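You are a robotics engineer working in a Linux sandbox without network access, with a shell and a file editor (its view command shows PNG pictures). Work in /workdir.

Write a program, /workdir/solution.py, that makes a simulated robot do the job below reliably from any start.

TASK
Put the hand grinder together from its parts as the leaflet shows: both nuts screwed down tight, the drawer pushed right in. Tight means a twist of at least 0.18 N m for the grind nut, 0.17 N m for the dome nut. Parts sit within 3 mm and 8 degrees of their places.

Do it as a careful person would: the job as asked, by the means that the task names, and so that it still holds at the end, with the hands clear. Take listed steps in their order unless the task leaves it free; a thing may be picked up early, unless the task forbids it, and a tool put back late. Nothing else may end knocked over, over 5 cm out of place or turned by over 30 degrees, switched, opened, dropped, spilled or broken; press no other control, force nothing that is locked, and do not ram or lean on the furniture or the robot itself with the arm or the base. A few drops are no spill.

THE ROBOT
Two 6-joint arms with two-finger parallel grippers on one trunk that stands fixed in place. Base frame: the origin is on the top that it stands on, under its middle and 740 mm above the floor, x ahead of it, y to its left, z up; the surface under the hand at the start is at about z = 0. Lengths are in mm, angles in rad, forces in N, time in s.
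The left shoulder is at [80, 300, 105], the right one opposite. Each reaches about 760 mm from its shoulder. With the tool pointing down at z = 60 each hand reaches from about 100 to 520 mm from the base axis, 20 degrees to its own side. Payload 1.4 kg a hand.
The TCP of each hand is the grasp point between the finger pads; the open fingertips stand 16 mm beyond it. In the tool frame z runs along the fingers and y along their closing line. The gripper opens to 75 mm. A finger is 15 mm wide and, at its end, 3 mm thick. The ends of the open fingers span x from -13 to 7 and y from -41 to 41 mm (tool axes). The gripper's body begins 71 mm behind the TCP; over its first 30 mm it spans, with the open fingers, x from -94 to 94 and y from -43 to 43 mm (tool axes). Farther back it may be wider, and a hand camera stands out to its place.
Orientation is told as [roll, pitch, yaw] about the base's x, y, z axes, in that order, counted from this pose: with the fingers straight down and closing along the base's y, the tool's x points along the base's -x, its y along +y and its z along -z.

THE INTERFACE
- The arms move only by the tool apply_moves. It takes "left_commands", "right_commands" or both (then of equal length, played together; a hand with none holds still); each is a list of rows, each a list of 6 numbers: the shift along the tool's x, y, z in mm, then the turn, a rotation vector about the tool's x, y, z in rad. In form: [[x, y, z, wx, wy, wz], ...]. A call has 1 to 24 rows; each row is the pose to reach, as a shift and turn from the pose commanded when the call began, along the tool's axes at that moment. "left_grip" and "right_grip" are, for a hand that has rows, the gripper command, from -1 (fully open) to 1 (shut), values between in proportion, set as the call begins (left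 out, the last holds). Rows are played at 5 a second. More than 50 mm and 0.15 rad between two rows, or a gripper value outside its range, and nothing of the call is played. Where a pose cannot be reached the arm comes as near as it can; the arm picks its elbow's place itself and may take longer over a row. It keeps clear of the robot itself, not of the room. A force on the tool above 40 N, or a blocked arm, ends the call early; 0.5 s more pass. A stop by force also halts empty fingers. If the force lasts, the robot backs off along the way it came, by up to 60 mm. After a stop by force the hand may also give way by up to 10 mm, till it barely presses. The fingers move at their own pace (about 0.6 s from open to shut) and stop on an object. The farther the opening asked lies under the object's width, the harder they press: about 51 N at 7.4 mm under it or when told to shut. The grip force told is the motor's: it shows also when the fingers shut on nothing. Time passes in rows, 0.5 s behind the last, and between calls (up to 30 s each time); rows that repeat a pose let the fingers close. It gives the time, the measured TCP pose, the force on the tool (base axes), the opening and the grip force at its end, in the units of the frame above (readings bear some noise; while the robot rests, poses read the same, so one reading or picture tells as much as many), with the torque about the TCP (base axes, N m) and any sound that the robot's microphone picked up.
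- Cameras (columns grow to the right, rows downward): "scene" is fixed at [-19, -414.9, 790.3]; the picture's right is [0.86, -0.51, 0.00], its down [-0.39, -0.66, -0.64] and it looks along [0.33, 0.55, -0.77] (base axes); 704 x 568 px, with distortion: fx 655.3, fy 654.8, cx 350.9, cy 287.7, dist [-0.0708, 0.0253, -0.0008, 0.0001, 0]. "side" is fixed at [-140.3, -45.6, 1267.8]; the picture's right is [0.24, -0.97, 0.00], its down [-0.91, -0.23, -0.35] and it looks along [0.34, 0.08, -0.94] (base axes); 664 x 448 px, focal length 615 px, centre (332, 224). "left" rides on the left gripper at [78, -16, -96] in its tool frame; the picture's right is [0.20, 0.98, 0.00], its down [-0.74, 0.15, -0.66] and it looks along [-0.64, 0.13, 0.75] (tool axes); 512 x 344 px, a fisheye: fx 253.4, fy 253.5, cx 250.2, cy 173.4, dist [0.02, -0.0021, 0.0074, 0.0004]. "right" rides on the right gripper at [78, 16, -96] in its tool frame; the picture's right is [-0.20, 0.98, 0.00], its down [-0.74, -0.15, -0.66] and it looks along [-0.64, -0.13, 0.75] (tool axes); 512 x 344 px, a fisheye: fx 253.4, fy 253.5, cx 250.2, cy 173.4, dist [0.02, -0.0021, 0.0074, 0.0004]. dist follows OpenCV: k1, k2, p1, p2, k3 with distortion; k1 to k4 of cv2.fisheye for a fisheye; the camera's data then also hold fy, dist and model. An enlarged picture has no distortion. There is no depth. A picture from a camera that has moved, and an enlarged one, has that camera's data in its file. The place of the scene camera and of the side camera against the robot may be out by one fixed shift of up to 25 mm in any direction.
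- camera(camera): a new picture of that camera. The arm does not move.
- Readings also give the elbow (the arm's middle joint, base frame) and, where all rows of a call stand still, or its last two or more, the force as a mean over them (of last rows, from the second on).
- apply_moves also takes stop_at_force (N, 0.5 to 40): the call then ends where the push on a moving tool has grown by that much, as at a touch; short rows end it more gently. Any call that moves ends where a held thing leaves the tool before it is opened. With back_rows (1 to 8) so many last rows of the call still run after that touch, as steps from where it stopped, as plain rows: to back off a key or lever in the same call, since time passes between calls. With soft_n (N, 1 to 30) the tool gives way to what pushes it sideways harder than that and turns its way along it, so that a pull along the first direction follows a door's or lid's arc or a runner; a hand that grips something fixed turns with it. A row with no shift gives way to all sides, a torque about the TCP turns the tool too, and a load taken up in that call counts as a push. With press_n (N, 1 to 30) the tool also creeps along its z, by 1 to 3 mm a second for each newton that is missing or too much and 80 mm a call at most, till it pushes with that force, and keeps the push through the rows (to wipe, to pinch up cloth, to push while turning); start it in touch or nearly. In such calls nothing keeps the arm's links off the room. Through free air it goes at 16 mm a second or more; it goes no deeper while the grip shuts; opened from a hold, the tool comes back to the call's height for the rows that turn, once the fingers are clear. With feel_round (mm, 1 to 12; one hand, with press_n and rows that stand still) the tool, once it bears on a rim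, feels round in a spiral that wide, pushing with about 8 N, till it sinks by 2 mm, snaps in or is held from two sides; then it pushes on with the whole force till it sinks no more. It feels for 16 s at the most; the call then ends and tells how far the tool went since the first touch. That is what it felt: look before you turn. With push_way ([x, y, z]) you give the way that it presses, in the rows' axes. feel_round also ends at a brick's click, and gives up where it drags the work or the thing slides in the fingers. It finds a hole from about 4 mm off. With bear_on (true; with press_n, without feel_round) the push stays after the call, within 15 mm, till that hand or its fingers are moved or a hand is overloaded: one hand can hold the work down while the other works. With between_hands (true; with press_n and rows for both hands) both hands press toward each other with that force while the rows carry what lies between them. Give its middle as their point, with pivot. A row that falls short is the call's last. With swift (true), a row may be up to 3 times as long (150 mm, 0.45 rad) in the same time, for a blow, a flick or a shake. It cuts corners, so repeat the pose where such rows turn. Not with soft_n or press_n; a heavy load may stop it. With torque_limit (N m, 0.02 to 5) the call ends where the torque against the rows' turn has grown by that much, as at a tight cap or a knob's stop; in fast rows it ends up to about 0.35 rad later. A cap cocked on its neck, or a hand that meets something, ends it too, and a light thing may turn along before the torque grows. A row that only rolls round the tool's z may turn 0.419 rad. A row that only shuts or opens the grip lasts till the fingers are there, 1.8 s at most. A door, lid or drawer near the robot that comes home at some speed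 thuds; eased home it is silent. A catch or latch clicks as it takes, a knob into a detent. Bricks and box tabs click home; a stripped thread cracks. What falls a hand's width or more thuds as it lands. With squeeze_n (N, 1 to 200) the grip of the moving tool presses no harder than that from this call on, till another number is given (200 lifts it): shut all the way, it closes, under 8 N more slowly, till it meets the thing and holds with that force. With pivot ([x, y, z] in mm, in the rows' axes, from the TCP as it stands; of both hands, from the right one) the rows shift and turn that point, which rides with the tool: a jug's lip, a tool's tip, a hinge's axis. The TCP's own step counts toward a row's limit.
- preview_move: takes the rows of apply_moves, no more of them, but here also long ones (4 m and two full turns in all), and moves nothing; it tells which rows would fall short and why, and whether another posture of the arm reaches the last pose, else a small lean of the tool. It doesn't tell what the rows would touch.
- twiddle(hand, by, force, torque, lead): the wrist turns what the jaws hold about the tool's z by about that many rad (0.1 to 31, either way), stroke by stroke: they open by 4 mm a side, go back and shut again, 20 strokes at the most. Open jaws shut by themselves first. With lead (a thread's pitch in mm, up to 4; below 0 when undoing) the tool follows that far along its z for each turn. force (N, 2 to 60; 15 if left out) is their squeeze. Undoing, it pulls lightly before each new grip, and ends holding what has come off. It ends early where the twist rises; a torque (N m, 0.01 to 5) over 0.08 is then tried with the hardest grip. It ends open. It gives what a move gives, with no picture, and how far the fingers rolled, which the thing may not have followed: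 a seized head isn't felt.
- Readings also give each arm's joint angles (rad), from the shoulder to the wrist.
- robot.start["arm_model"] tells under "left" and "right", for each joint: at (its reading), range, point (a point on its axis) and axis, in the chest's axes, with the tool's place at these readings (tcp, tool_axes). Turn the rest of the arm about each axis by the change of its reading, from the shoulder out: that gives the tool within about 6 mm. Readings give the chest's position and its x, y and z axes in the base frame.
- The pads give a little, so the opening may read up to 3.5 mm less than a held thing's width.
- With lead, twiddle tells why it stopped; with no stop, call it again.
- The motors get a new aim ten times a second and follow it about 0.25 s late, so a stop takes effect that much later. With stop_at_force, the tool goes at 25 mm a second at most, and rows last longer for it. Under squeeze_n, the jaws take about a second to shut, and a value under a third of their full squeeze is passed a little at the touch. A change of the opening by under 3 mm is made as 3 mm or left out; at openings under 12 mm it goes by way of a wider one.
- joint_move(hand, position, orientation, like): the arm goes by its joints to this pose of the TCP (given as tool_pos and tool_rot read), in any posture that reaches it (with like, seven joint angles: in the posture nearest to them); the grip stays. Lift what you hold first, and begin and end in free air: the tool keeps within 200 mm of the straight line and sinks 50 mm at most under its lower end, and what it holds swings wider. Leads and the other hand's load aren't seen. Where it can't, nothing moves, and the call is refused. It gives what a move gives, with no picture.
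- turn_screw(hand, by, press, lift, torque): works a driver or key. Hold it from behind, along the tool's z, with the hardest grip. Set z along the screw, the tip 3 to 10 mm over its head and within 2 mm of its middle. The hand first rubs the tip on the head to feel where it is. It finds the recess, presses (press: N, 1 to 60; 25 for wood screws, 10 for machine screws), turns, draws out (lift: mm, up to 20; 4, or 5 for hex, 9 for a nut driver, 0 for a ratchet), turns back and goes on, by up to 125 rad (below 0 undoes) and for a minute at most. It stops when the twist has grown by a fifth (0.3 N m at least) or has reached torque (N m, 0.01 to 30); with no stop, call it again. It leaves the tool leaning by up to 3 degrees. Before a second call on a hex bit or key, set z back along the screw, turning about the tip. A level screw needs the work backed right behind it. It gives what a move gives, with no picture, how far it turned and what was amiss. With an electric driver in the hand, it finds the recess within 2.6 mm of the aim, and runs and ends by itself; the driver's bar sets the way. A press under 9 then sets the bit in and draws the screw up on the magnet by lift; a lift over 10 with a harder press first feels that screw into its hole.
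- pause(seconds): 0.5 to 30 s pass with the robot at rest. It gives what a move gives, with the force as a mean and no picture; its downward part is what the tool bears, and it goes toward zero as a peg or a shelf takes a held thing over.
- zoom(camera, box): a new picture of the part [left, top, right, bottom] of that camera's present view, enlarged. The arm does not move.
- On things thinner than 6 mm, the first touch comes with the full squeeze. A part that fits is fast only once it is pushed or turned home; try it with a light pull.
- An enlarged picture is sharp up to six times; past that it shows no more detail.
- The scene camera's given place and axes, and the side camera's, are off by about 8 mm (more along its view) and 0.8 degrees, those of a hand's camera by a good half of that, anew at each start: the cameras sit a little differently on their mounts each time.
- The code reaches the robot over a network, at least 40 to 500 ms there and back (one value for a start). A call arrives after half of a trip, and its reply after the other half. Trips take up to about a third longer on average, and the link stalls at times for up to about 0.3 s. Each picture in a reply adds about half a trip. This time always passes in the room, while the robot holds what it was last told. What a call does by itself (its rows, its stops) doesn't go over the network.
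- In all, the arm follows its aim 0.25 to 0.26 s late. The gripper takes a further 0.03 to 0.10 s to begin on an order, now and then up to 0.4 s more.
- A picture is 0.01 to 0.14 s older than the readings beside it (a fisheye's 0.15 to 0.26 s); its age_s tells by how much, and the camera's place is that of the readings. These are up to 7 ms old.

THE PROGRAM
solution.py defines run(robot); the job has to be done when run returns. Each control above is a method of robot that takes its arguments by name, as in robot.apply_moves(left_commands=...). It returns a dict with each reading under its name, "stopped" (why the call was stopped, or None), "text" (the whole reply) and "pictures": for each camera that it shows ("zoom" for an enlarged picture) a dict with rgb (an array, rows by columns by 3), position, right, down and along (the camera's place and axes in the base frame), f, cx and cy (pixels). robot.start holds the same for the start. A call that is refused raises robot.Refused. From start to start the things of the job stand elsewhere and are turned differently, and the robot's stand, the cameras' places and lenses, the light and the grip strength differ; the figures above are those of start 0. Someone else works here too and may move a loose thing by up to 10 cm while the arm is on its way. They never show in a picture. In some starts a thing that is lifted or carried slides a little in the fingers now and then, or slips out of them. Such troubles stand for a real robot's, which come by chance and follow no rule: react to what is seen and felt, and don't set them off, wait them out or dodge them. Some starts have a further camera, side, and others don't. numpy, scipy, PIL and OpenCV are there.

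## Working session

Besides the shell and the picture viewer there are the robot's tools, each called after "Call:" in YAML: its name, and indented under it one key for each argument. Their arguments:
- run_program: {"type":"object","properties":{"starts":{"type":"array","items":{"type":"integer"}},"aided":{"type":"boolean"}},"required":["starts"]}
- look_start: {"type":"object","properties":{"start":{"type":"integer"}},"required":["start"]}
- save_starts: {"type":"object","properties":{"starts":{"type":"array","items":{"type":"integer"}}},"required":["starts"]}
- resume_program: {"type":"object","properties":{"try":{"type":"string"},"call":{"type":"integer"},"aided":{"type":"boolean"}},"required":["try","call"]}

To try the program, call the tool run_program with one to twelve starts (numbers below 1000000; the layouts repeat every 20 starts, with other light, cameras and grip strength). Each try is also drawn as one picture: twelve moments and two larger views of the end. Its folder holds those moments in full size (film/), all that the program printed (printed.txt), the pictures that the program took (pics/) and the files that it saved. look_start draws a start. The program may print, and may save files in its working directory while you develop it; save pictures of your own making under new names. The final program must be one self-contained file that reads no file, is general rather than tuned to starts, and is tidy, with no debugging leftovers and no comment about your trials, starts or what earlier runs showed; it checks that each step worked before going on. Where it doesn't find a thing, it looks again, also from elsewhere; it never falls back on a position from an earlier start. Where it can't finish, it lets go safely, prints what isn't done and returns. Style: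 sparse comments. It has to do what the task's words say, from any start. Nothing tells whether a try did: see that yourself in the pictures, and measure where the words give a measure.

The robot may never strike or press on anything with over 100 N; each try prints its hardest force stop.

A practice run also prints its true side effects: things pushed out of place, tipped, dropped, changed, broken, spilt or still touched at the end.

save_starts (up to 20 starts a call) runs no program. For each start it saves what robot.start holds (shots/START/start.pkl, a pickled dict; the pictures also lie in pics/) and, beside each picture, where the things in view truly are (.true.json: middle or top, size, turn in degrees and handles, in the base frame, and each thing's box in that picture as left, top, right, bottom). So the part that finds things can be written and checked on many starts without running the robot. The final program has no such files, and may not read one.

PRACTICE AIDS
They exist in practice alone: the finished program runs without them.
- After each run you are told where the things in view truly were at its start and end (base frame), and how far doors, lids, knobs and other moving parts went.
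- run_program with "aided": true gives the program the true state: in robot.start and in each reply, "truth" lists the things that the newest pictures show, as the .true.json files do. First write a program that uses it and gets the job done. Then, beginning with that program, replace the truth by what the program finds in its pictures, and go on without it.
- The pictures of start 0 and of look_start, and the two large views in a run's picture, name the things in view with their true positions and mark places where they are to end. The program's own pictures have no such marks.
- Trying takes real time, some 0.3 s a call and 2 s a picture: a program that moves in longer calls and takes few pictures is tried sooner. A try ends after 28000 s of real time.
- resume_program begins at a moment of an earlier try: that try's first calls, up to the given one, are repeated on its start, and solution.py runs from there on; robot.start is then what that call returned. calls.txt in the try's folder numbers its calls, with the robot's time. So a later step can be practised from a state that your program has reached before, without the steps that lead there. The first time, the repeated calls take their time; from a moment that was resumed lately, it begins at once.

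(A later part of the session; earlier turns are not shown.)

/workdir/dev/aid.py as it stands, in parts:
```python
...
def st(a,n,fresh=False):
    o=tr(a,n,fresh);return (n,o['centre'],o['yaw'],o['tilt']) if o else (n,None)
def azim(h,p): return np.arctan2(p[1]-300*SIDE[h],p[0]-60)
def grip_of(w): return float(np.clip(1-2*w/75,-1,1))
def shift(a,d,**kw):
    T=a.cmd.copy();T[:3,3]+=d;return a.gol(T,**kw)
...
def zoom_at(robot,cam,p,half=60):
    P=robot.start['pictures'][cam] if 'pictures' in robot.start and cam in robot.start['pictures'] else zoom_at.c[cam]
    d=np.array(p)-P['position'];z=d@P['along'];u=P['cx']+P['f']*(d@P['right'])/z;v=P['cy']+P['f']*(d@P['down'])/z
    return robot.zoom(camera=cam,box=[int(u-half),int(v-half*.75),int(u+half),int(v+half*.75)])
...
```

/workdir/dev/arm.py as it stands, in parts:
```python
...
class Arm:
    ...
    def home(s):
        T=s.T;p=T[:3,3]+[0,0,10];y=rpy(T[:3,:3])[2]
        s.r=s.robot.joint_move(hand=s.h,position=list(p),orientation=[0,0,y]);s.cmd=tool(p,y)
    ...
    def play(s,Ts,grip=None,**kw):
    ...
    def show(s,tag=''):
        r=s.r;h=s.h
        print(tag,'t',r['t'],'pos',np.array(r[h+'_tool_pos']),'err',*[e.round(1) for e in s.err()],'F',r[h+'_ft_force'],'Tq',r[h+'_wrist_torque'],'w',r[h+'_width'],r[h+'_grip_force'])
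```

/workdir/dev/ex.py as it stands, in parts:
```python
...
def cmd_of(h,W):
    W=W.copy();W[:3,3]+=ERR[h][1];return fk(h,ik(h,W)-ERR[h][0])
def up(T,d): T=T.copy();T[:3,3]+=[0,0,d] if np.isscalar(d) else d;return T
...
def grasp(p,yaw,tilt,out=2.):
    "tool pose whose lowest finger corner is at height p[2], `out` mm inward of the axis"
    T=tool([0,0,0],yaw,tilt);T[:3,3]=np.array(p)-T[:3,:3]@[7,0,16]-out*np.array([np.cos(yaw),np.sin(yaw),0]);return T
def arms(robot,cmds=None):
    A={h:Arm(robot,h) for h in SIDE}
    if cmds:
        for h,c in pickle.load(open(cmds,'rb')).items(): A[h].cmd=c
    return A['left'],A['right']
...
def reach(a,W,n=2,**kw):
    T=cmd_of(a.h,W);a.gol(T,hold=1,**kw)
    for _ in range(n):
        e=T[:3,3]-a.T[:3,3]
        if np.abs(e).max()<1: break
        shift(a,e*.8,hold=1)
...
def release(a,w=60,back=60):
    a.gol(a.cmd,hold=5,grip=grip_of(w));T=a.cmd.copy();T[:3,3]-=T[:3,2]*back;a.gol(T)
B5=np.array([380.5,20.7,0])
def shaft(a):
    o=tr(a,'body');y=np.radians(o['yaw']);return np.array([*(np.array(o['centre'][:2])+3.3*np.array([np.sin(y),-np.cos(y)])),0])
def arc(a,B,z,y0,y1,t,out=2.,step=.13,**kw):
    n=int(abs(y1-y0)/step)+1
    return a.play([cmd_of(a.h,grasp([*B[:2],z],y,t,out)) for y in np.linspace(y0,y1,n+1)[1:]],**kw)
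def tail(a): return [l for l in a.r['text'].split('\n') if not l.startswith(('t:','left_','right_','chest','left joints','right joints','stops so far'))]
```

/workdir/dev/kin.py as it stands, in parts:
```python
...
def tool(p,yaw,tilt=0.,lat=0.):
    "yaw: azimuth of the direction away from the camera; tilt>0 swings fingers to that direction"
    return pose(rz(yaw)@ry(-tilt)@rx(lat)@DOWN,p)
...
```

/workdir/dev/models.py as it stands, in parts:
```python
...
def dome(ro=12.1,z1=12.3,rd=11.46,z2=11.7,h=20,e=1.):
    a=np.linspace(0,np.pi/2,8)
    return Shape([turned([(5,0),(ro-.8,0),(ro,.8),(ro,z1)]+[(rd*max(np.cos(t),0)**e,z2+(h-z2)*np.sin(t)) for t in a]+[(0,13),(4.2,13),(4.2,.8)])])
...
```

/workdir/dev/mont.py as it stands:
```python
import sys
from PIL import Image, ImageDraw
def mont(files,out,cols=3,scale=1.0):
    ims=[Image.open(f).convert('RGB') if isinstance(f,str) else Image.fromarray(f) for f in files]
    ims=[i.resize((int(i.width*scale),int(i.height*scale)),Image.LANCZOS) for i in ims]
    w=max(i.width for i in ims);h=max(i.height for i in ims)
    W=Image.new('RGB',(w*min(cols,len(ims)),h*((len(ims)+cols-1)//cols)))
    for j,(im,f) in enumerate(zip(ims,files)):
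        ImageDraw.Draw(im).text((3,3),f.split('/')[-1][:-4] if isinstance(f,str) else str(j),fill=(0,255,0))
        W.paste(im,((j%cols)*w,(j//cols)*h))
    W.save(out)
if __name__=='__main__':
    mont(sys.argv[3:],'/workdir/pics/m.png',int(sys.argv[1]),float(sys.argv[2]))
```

Call:
resume_program:
  try: "025_start5"
  call: 514
  aided: true

```text
start 5: the program ran to its end; ended at 1061 s after 37 calls; force stops 0; side effects: none; picture: runs/026_start5/film.png
truly, at the start (base frame, mm): hand grinder body middle [384.0, 21.0, 93.0], turned -85.0 degrees; cone burr middle [331.0, 252.0, 21.0], turned -78.0 degrees; ring burr middle [249.0, 7.0, 20.0], turned 43.0 degrees; copper hopper middle [424.0, 227.0, 36.0], turned -85.0 degrees; lock ring middle [311.0, 120.0, 15.0], turned 36.0 degrees; hand grinder crank middle [313.0, -190.0, 28.0], turned 81.0 degrees; hand grinder drawer middle [431.0, -141.0, 31.0], turned -85.0 degrees; grind nut middle [255.0, -92.0, 15.0], turned -85.0 degrees; dome nut middle [228.0, -182.0, 20.0], turned 118.0 degrees; green staff t-shirt middle [349.0, 478.0, 40.0], its own corners (two of the hem, then the upper outer ends) [[426.0, 378.0, 2.0], [228.0, 478.0, 2.0], [236.0, 462.0, 19.0], [401.0, 486.0, 1.0]], the middle of its top edge [270.0, 524.0, 11.0], 14% lying open; grinder parts board middle [346.0, 17.0, 5.0], turned -85.0 degrees; grinder leaflet middle [623.0, 18.0, 133.0], turned -83.0 degrees
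truly, at the end (base frame, mm): hand grinder body middle [375.0, 26.0, 93.0], turned -87.0 degrees; cone burr middle [371.0, 26.0, 85.0], turned -111.0 degrees; ring burr middle [371.0, 26.0, 84.0], turned 62.0 degrees; copper hopper middle [371.0, 25.0, 108.0], turned -88.0 degrees; lock ring middle [372.0, 26.0, 149.0], turned 16.0 degrees; hand grinder crank middle [376.0, -16.0, 172.0], turned -85.0 degrees; hand grinder drawer middle [349.0, 24.0, 45.0], turned -87.0 degrees; grind nut middle [372.0, 26.0, 139.0], turned -102.0 degrees; dome nut middle [372.0, 26.0, 176.0], turned 80.0 degrees; grinder parts board middle [346.0, 17.0, 5.0], turned -85.0 degrees; green staff t-shirt middle [349.0, 478.0, 40.0], its own corners (two of the hem, then the upper outer ends) [[426.0, 378.0, 2.0], [228.0, 478.0, 2.0], [236.0, 462.0, 19.0], [401.0, 486.0, 1.0]], the middle of its top edge [270.0, 524.0, 11.0], 14% lying open; grinder leaflet middle [623.0, 18.0, 133.0], turned -83.0 degrees
('drawer', [322.0, 23.0, 45.0], -86.0, 0)
('drawer', [320.0, 24.0, 45.0], -88.0, 0)
[-0.8 -3.2  0.4] [-0.1, -1.2, -0.1] ([323.0, 24.0, 45.0], -87.0, 0) ([375.0, 27.0, 93.0], -87.0, 0) []
[-1.4 -3.7  0.2] [-0.9, -1.7, -0.6] ([330.0, 24.0, 45.0], -86.0, 0) ([375.0, 27.0, 93.0], -87.0, 0) []
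[-1.3 -4.1 -0.2] [-1.8, -1.3, -0.3] ([339.0, 25.0, 45.0], -86.0, 0) ([375.0, 27.0, 93.0], -87.0, 0) []
[-2.1 -2.7  1.4] [-1.7, -1.7, -0.7] ([346.0, 25.0, 45.0], -86.0, 0) ([375.0, 27.0, 93.0], -87.0, 0) []
[-6.2 -3.4 -1.4] [-2.0, -2.5, 0.2] ([349.0, 25.0, 45.0], -87.0, 0) ([375.0, 27.0, 93.0], -87.0, 0) []
[-13.3  -4.3  -5.5] [-4.1, -2.9, -0.4] ([349.0, 25.0, 45.0], -87.0, 0) ([375.0, 27.0, 93.0], -87.0, 0) []
[-21.   -5.   -5.3] [-6.8, -2.8, 0.2] ([350.0, 25.0, 45.0], -87.0, 0) ([375.0, 27.0, 93.0], -87.0, 0) []
[-28.7  -5.6  -5.3] [-9.3, -3.2, 3.3] ([350.0, 25.0, 45.0], -87.0, 0) ([375.0, 27.0, 93.0], -87.0, 0) []
[-36.3  -6.3  -5. ] [-10.7, -3.2, 3.1] ([350.0, 25.0, 45.0], -87.0, 0) ([375.0, 27.0, 93.0], -87.0, 0) []
[7.  1.  1.6] [3.4, 1.7, 2.1] ([375.0, 27.0, 93.0], -87.0, 0) []
[13.6  1.3  1.5] [4.0, 0.6, 0.1] ([375.0, 27.0, 93.0], -87.0, 0) []
[18.   1.5  2.5] [7.9, 0.7, 0.1] ([374.0, 26.0, 94.0], -87.0, 1) []
[21.8  0.6  3.4] [7.6, 1.6, -0.2] ([372.0, 26.0, 95.0], -87.0, 2) []
[24.2  0.4  4.8] [7.3, 2.5, -0.5] ([369.0, 26.0, 97.0], -87.0, 4) []
[12.6  1.2 -6.1] [1.2, -2.8, -7.4] ([375.0, 26.0, 93.0], -87.0, 0) []
[ 12.3   0.9 -13.4] [4.4, 0.5, -7.7] ([375.0, 26.0, 93.0], -87.0, 0) []
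[  9.2   0.7 -19.6] [3.5, 0.5, -8.3] ([373.0, 26.0, 94.0], -87.0, 1) []
[  7.3  -0.8 -26.3] [2.9, 1.9, -10.4] ([372.0, 25.0, 95.0], -87.0, 2) []
[  5.   -2.3 -32.7] [2.5, 1.8, -10.5] ([371.0, 25.0, 97.0], -87.0, 3) []
```

```bash
cd /workdir; head -7 runs/026_start5/printed.txt | cut -c1-200; tail -1 runs/026_start5/calls.txt
```

```text
('drawer', [322.0, 23.0, 45.0], -86.0, 0)
('drawer', [320.0, 24.0, 45.0], -88.0, 0)
[-0.8 -3.2  0.4] [-0.1, -1.2, -0.1] ([323.0, 24.0, 45.0], -87.0, 0) ([375.0, 27.0, 93.0], -87.0, 0) []
[-1.4 -3.7  0.2] [-0.9, -1.7, -0.6] ([330.0, 24.0, 45.0], -86.0, 0) ([375.0, 27.0, 93.0], -87.0, 0) []
[-1.3 -4.1 -0.2] [-1.8, -1.3, -0.3] ([339.0, 25.0, 45.0], -86.0, 0) ([375.0, 27.0, 93.0], -87.0, 0) []
[-2.1 -2.7  1.4] [-1.7, -1.7, -0.7] ([346.0, 25.0, 45.0], -86.0, 0) ([375.0, 27.0, 93.0], -87.0, 0) []
[-6.2 -3.4 -1.4] [-2.0, -2.5, 0.2] ([349.0, 25.0, 45.0], -87.0, 0) ([375.0, 27.0, 93.0], -87.0, 0) []
551 1060.7 s apply_moves
```

```bash
cd /workdir/dev
cat > ../solution.py <<'E'
import sys; sys.path.insert(0,'/workdir/dev')
from ex import *
def run(robot):
    L,R=arms(robot);L.home();R.home();B=B5;a=L;t=.8;az=azim(a.h,B)
    y=az+.85;G=grasp([*B[:2],75],y,t);U=G.copy();U[:3,3]-=G[:3,2]*60
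    a.goj(tool([300,250,220],-.2,.6));a.goj(cmd_of(a.h,up(U,60)),grip=-1);reach(a,U);reach(a,G);print(st(a,'body'))
    for k in range(2):
        a.gol(a.cmd,hold=6,grip=1,squeeze_n=200);a.show('g');zoom_at(robot,'scene',B+[0,0,100],90)
        for j in range(4):
            arc(a,B,75+k*20,y,y-.425,t,step=.08);y-=.425;print(a.err()[0].round(1),a.err()[1].round(1),a.r['left_ft_force'],a.r['left_wrist_torque'],st(a,'body')[1:],tail(a))
        a.gol(cmd_of(a.h,grasp([*B[:2],75],y,t)));a.gol(a.cmd,hold=4,grip=-1);print(st(a,'body'));B=shaft(a)
        if k==0: arc(a,B,77,y,az+.85,t);y=az+.85;reach(a,grasp([*B[:2],75],y,t))
    release(a,75,70)
E
```

```text
(no output)
```

Call:
run_program:
  starts: [5]
  aided: true

```text
start 5: the program crashed; ended at 39 s after 26 calls; force stops 0; side effects: boxmill base is still touched; picture: runs/027_start5/film.png
truly, at the start (base frame, mm): hand grinder body middle [384.0, 21.0, 93.0], turned -85.0 degrees; cone burr middle [331.0, 252.0, 21.0], turned -78.0 degrees; ring burr middle [249.0, 7.0, 20.0], turned 43.0 degrees; copper hopper middle [424.0, 227.0, 36.0], turned -85.0 degrees; lock ring middle [311.0, 120.0, 15.0], turned 36.0 degrees; hand grinder crank middle [313.0, -190.0, 28.0], turned 81.0 degrees; hand grinder drawer middle [431.0, -141.0, 31.0], turned -85.0 degrees; grind nut middle [255.0, -92.0, 15.0], turned -85.0 degrees; dome nut middle [228.0, -182.0, 20.0], turned 118.0 degrees; green staff t-shirt middle [349.0, 478.0, 40.0], its own corners (two of the hem, then the upper outer ends) [[426.0, 378.0, 2.0], [228.0, 478.0, 2.0], [236.0, 462.0, 19.0], [401.0, 486.0, 1.0]], the middle of its top edge [270.0, 524.0, 11.0], 14% lying open; grinder parts board middle [346.0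, 17.0, 5.0], turned -85.0 degrees; grinder leaflet middle [623.0, 18.0, 133.0], turned -83.0 degrees
truly, at the end (base frame, mm): hand grinder body middle [373.0, 33.0, 93.0], turned -131.0 degrees; cone burr middle [331.0, 252.0, 21.0], turned -78.0 degrees; ring burr middle [249.0, 7.0, 20.0], turned 43.0 degrees; copper hopper middle [424.0, 227.0, 36.0], turned -85.0 degrees; lock ring middle [311.0, 120.0, 15.0], turned 36.0 degrees; hand grinder crank middle [313.0, -190.0, 28.0], turned 81.0 degrees; hand grinder drawer middle [431.0, -141.0, 31.0], turned -85.0 degrees; grind nut middle [255.0, -92.0, 15.0], turned -85.0 degrees; dome nut middle [228.0, -182.0, 20.0], turned 118.0 degrees; grinder parts board middle [346.0, 17.0, 5.0], turned -85.0 degrees; grinder leaflet middle [623.0, 18.0, 133.0], turned -83.0 degrees; green staff t-shirt middle [349.0, 478.0, 40.0], its own corners (two of the hem, then the upper outer ends) [[426.0, 378.0, 2.0], [228.0, 478.0, 2.0], [236.0, 462.0, 19.0], [401.0, 486.0, 1.0]], the middle of its top edge [270.0, 524.0, 11.0], 14% lying open
-0.7, 1.7] Tq [0.26, 0.03, 0.03] w 57.8 51.8
[-1.7  1.2  0.9] [-0.3 -0.1  2.6] [-4.0, -0.4, -0.6] [-0.13, 0.02, 0.58] ([383.0, 22.0, 93.0], -89.0, 0) []
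   !! stopped in row 6 (left hand): the held thing left the tool; the commanded pose is now the measured one []
[0. 0. 0.] [0. 0. 0.] [2.9, -0.8, -0.2] [0.01, 0.57, -0.19] ([383.0, 24.0, 93.0], -99.0, 0) ['stopped in row 6 (left hand): the held thing left the tool; the commanded pose is now the measured one']
[-1.   1.4  7.2] [-0.5  0.1  1.3] [-2.6, 1.4, 0.8] [-0.14, -0.06, 0.25] ([383.0, 24.0, 93.0], -99.0, 0) []
[-1.7  0.   7.4] [-0.3  0.5  1.2] [-4.0, 2.0, 3.0] [0.06, 0.0, 0.18] ([383.0, 24.0, 93.0], -99.0, 0) []
('body', [383.0, 24.0, 93.0], -99.0, 0)
g t 33.1 pos [377.5  34.1  86.4] err [-1.6  0.4  3.6] [-0.1  0.1 -0.3] F [-0.8, 1.0, 0.3] Tq [-0.13, -0.07, -0.06] w 57.4 51.8
[ -6.4   3.9 -17.8] [1.  2.9 2.2] [0.4, -3.5, -2.5] [-0.01, 0.08, 0.53] ([376.0, 27.0, 93.0], -112.0, 0) []
[-10.2  10.1 -15.2] [3.1 3.3 2.4] [-2.9, -0.1, -0.8] [0.28, -0.06, 0.53] ([373.0, 32.0, 93.0], -130.0, 0) []
   !! stopped in row 3 (left hand): the held thing left the tool; the commanded pose is now the measured one []
[0. 0. 0.] [0. 0. 0.] [1.6, 0.6, 1.7] [0.14, 0.39, -0.03] ([373.0, 33.0, 93.0], -131.0, 0) ['stopped in row 3 (left hand): the held thing left the tool; the commanded pose is now the measured one']
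Traceback (most recent call last):
  File "solution.py", line 10, in run
    arc(a,B,75+k*20,y,y-.425,t,step=.08);y-=.425;print(a.err()[0].round(1),a.err()[1].round(1),a.r['left_ft_force'],a.r['left_wrist_torque'],st(a,'body')[1:],tail(a))
    ~~~^^^^^^^^^^^^^^^^^^^^^^^^^^^^^^^^^
  File "/workdir/dev/ex.py", line 52, in arc
    return a.play([cmd_of(a.h,grasp([*B[:2],z],y,t,out)) for y in np.linspace(y0,y1,n+1)[1:]],**kw)
           ~~~~~~^^^^^^^^^^^^^^^^^^^^^^^^^^^^^^^^^^^^^^^^^^^^^^^^^^^^^^^^^^^^^^^^^^^^^^^^^^^^^^^^^^
  File "/workdir/dev/arm.py", line 21, in play
    s.r=s.robot.apply_moves(**a,**kw);s.cmd=ch[-1]
        ~~~~~~~~~~~~~~~~~~~^^^^^^^^^^
Refused: row 1 steps farther than a row can; nothing moved
```

```bash
cd /workdir; head -4 runs/027_start5/printed.txt | cut -c1-200; rm pics/m.png; python3 dev/mont.py 2 .9 runs/027_start5/pics/*zoom.png
```

```text
('body', [384.0, 21.0, 93.0], -85.0, 0)
g t 14.3 pos [380.7  30.8  86. ] err [ 0.9 -0.6  4.1] [ 0.2 -0.9  0.2] F [-0.7, -0.7, 1.7] Tq [0.26, 0.03, 0.03] w 57.8 51.8
[-1.7  1.2  0.9] [-0.3 -0.1  2.6] [-4.0, -0.4, -0.6] [-0.13, 0.02, 0.58] ([383.0, 22.0, 93.0], -89.0, 0) []
   !! stopped in row 6 (left hand): the held thing left the tool; the commanded pose is now the measured one []
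```

View /workdir/pics/m.png

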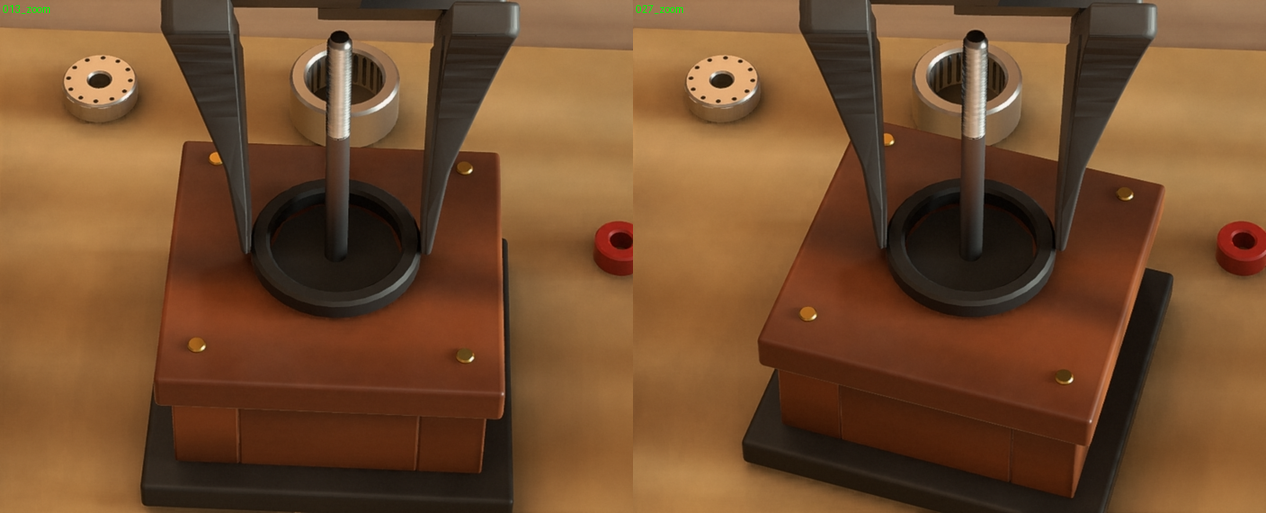

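```bash
cd /workdir/dev
cat > ../solution.py <<'E'
import sys; sys.path.insert(0,'/workdir/dev')
from ex import *
def run(robot):
    L,R=arms(robot);L.home();R.home();B=B5;a=L;t=.75;az=azim(a.h,B)
    y=az+.85;G=grasp([*B[:2],105],y,t,out=0);U=G.copy();U[:3,3]-=G[:3,2]*60
    a.goj(tool([300,250,220],-.2,.6));a.goj(cmd_of(a.h,up(U,60)),grip=grip_of(40));reach(a,U);reach(a,G);print(st(a,'body'))
    a.gol(a.cmd,hold=7,grip=1,squeeze_n=200);a.show('g');P0=a.T[:3,3];C0=a.cmd
    for j in range(12):
        e=P0-a.T[:3,3];shift(a,[.7*e[0],.7*e[1],8],hold=1);print(-e.round(1),a.err()[0].round(1),a.err()[1].round(1),a.r['left_ft_force'],st(a,'body')[1:],tail(a))
        if a.T[2,3]>P0[2]+10: break
    zoom_at(robot,'scene',B+[0,0,100],110)
    off=a.cmd[:3,3]-C0[:3,3]
    for j in range(4):
        a.play([up(cmd_of(a.h,grasp([*B[:2],105],yy,t,0)),off) for yy in np.linspace(y,y-.425,6)[1:]]);y-=.425
        print(a.err()[0].round(1),a.err()[1].round(1),a.r['left_ft_force'],a.r['left_wrist_torque'],st(a,'body')[1:],tail(a))
    a.gol(cmd_of(a.h,grasp([*B[:2],105],y,t,0)),step=4);print(st(a,'body'))
    release(a,40,70);print(st(a,'body'))
E
```

```text
(no output)
```

Call:
run_program:
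  starts: [5]
  aided: true

```text
start 5: the program ran to its end; ended at 38 s after 26 calls; force stops 0; side effects: none; picture: runs/028_start5/film.png
truly, at the start (base frame, mm): hand grinder body middle [384.0, 21.0, 93.0], turned -85.0 degrees; cone burr middle [331.0, 252.0, 21.0], turned -78.0 degrees; ring burr middle [249.0, 7.0, 20.0], turned 43.0 degrees; copper hopper middle [424.0, 227.0, 36.0], turned -85.0 degrees; lock ring middle [311.0, 120.0, 15.0], turned 36.0 degrees; hand grinder crank middle [313.0, -190.0, 28.0], turned 81.0 degrees; hand grinder drawer middle [431.0, -141.0, 31.0], turned -85.0 degrees; grind nut middle [255.0, -92.0, 15.0], turned -85.0 degrees; dome nut middle [228.0, -182.0, 20.0], turned 118.0 degrees; green staff t-shirt middle [349.0, 478.0, 40.0], its own corners (two of the hem, then the upper outer ends) [[426.0, 378.0, 2.0], [228.0, 478.0, 2.0], [236.0, 462.0, 19.0], [401.0, 486.0, 1.0]], the middle of its top edge [270.0, 524.0, 11.0], 14% lying open; grinder parts board middle [346.0, 17.0, 5.0], turned -85.0 degrees; grinder leaflet middle [623.0, 18.0, 133.0], turned -83.0 degrees
truly, at the end (base frame, mm): hand grinder body middle [376.0, 38.0, 93.0], turned -140.0 degrees; cone burr middle [331.0, 252.0, 21.0], turned -78.0 degrees; ring burr middle [249.0, 7.0, 20.0], turned 43.0 degrees; copper hopper middle [424.0, 227.0, 36.0], turned -85.0 degrees; lock ring middle [311.0, 120.0, 15.0], turned 36.0 degrees; hand grinder crank middle [313.0, -190.0, 28.0], turned 81.0 degrees; hand grinder drawer middle [431.0, -141.0, 31.0], turned -85.0 degrees; grind nut middle [255.0, -92.0, 15.0], turned -85.0 degrees; dome nut middle [228.0, -182.0, 20.0], turned 118.0 degrees; grinder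 parts board middle [346.0, 17.0, 5.0], turned -85.0 degrees; grinder leaflet middle [623.0, 18.0, 133.0], turned -83.0 degrees; green staff t-shirt middle [349.0, 478.0, 40.0], its own corners (two of the hem, then the upper outer ends) [[426.0, 378.0, 2.0], [228.0, 478.0, 2.0], [236.0, 462.0, 19.0], [401.0, 486.0, 1.0]], the middle of its top edge [270.0, 524.0, 11.0], 14% lying open
('body', [384.0, 21.0, 93.0], -85.0, 0)
g t 14.9 pos [380.9  31.3 114.9] err [-1.1 -0.4  1.7] [-0.1 -0.1  0.1] F [-0.4, -1.2, 0.4] Tq [0.19, 0.03, 0.05] w 7.5 51.9
[-0. -0. -0.] [-0.8  0.  -6.1] [-0.1 -0.1  0.1] [-1.8, 3.3, -5.7] ([384.0, 21.0, 93.0], -85.0, 0) []
[0.3 0.4 0.2] [ -2.9   0.3 -13.7] [0.3 1.3 0.2] [-0.6, 3.8, -7.2] ([382.0, 21.0, 93.0], -85.0, 0) []
[-2.   0.4  0.6] [ -4.7   0.1 -20.5] [0.3 2.6 0.2] [-1.4, 4.0, -9.2] ([382.0, 21.0, 93.0], -85.0, 0) []
[-2.4 -0.1  1.8] [ -6.7  -0.9 -27.6] [0.6 3.5 0.1] [-0.1, 1.8, -10.7] ([381.0, 20.0, 94.0], -85.0, 1) []
[-2.7 -1.   2.7] [ -8.2  -1.8 -34.4] [0.7 4.4 0.2] [0.8, -0.2, -13.1] ([381.0, 20.0, 94.0], -85.0, 1) []
[-2.3 -1.2  3.9] [-11.1  -2.  -40.8] [ 1.3  6.  -0. ] [0.5, 0.9, -13.9] ([379.0, 21.0, 95.0], -85.0, 2) []
[-3.6 -0.6  5.5] [-16.4  -0.4 -46.4] [ 2.2  7.6 -0.3] [-1.9, 1.8, -14.3] ([376.0, 23.0, 97.0], -86.0, 3) []
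[-6.4  1.5  7.9] [-21.8   2.3 -51.7] [ 3.2  9.2 -0.8] [-2.5, 3.4, -19.0] ([374.0, 25.0, 99.0], -86.0, 5) []
[-19.8  12.6 -53.7] [6.4 9.2 0.3] [3.1, -3.6, -13.4] [0.01, -0.03, 0.12] ([378.0, 35.0, 99.0], -105.0, 5) []
[-24.4  18.3 -58.8] [ 8.1 10.   0.5] [-4.7, 3.6, -17.4] [-0.07, -0.02, 0.2] ([374.0, 39.0, 93.0], -116.0, 0) []
[-24.9  31.2 -54. ] [10.4  9.6  1.9] [-0.5, -0.2, -13.2] [0.31, 0.2, 0.02] ([372.0, 51.0, 97.0], -136.0, 3) []
[-13.2  25.9 -50.5] [10.3  7.   1.3] [-12.3, 5.6, -19.3] [0.31, -0.03, 0.13] ([380.0, 46.0, 101.0], -146.0, 7) []
('body', [376.0, 38.0, 93.0], -140.0, 0)
('body', [376.0, 38.0, 93.0], -140.0, 0)
```

```bash
cd /workdir; head -8 runs/028_start5/printed.txt | cut -c1-200
```

```text
('body', [384.0, 21.0, 93.0], -85.0, 0)
g t 14.9 pos [380.9  31.3 114.9] err [-1.1 -0.4  1.7] [-0.1 -0.1  0.1] F [-0.4, -1.2, 0.4] Tq [0.19, 0.03, 0.05] w 7.5 51.9
[-0. -0. -0.] [-0.8  0.  -6.1] [-0.1 -0.1  0.1] [-1.8, 3.3, -5.7] ([384.0, 21.0, 93.0], -85.0, 0) []
[0.3 0.4 0.2] [ -2.9   0.3 -13.7] [0.3 1.3 0.2] [-0.6, 3.8, -7.2] ([382.0, 21.0, 93.0], -85.0, 0) []
[-2.   0.4  0.6] [ -4.7   0.1 -20.5] [0.3 2.6 0.2] [-1.4, 4.0, -9.2] ([382.0, 21.0, 93.0], -85.0, 0) []
[-2.4 -0.1  1.8] [ -6.7  -0.9 -27.6] [0.6 3.5 0.1] [-0.1, 1.8, -10.7] ([381.0, 20.0, 94.0], -85.0, 1) []
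[-2.7 -1.   2.7] [ -8.2  -1.8 -34.4] [0.7 4.4 0.2] [0.8, -0.2, -13.1] ([381.0, 20.0, 94.0], -85.0, 1) []
[-2.3 -1.2  3.9] [-11.1  -2.  -40.8] [ 1.3  6.  -0. ] [0.5, 0.9, -13.9] ([379.0, 21.0, 95.0], -85.0, 2) []
```

```bash
cd /workdir; ls; ls dev runs; wc -l dev/*.py
```

```text
dev
pics
runs
shots
solution.py
start0
dev:
__pycache__
aid.py
arm.py
c0.py
dims.py
dims2.py
ex.py
f1.py
f2.py
fit1.pkl
k0.py
kin.py
models.py
mont.py
s1.pkl
s10.pkl
s11.pkl
s2.pkl
s3.pkl
s4.pkl
s4_0.pkl
s4_1.pkl
s4_10.pkl
s4_11.pkl
s4_2.pkl
s4_3.pkl
s4_4.pkl
s4_5.pkl
s4_6.pkl
s4_7.pkl
s4_8.pkl
s4_9.pkl
s5.pkl
s6.pkl
s7.pkl
s8.pkl
s8_0.pkl
s8_1.pkl
s8_10.pkl
s8_11.pkl
s8_12.pkl
s8_13.pkl
s8_14.pkl
s8_15.pkl
s8_16.pkl
s8_17.pkl
s8_18.pkl
s8_19.pkl
s8_2.pkl
s8_20.pkl
s8_21.pkl
s8_22.pkl
s8_23.pkl
s8_24.pkl
s8_25.pkl
s8_3.pkl
s8_4.pkl
s8_5.pkl
s8_6.pkl
s8_7.pkl
s8_8.pkl
s8_9.pkl
s9.pkl
v0.py
v1.py
vis.py

runs:
001_start0
003_start0
004_start5
005_start5
006_start5
007_start5
008_start5
009_start5
010_start5
011_start5
012_start5
013_start5
014_start5
015_start5
016_start5
017_start5
018_start5
019_start5
020_start5
021_start5
022_start5
023_start5
024_start5
025_start5
026_start5
027_start5
028_start5
   35 dev/aid.py
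   45 dev/arm.py
   23 dev/c0.py
   45 dev/dims.py
   21 dev/dims2.py
   53 dev/ex.py
   40 dev/f1.py
   15 dev/f2.py
   21 dev/k0.py
   53 dev/kin.py
   26 dev/models.py
   13 dev/mont.py
    9 dev/v0.py
   20 dev/v1.py
  257 dev/vis.py
  676 total
```

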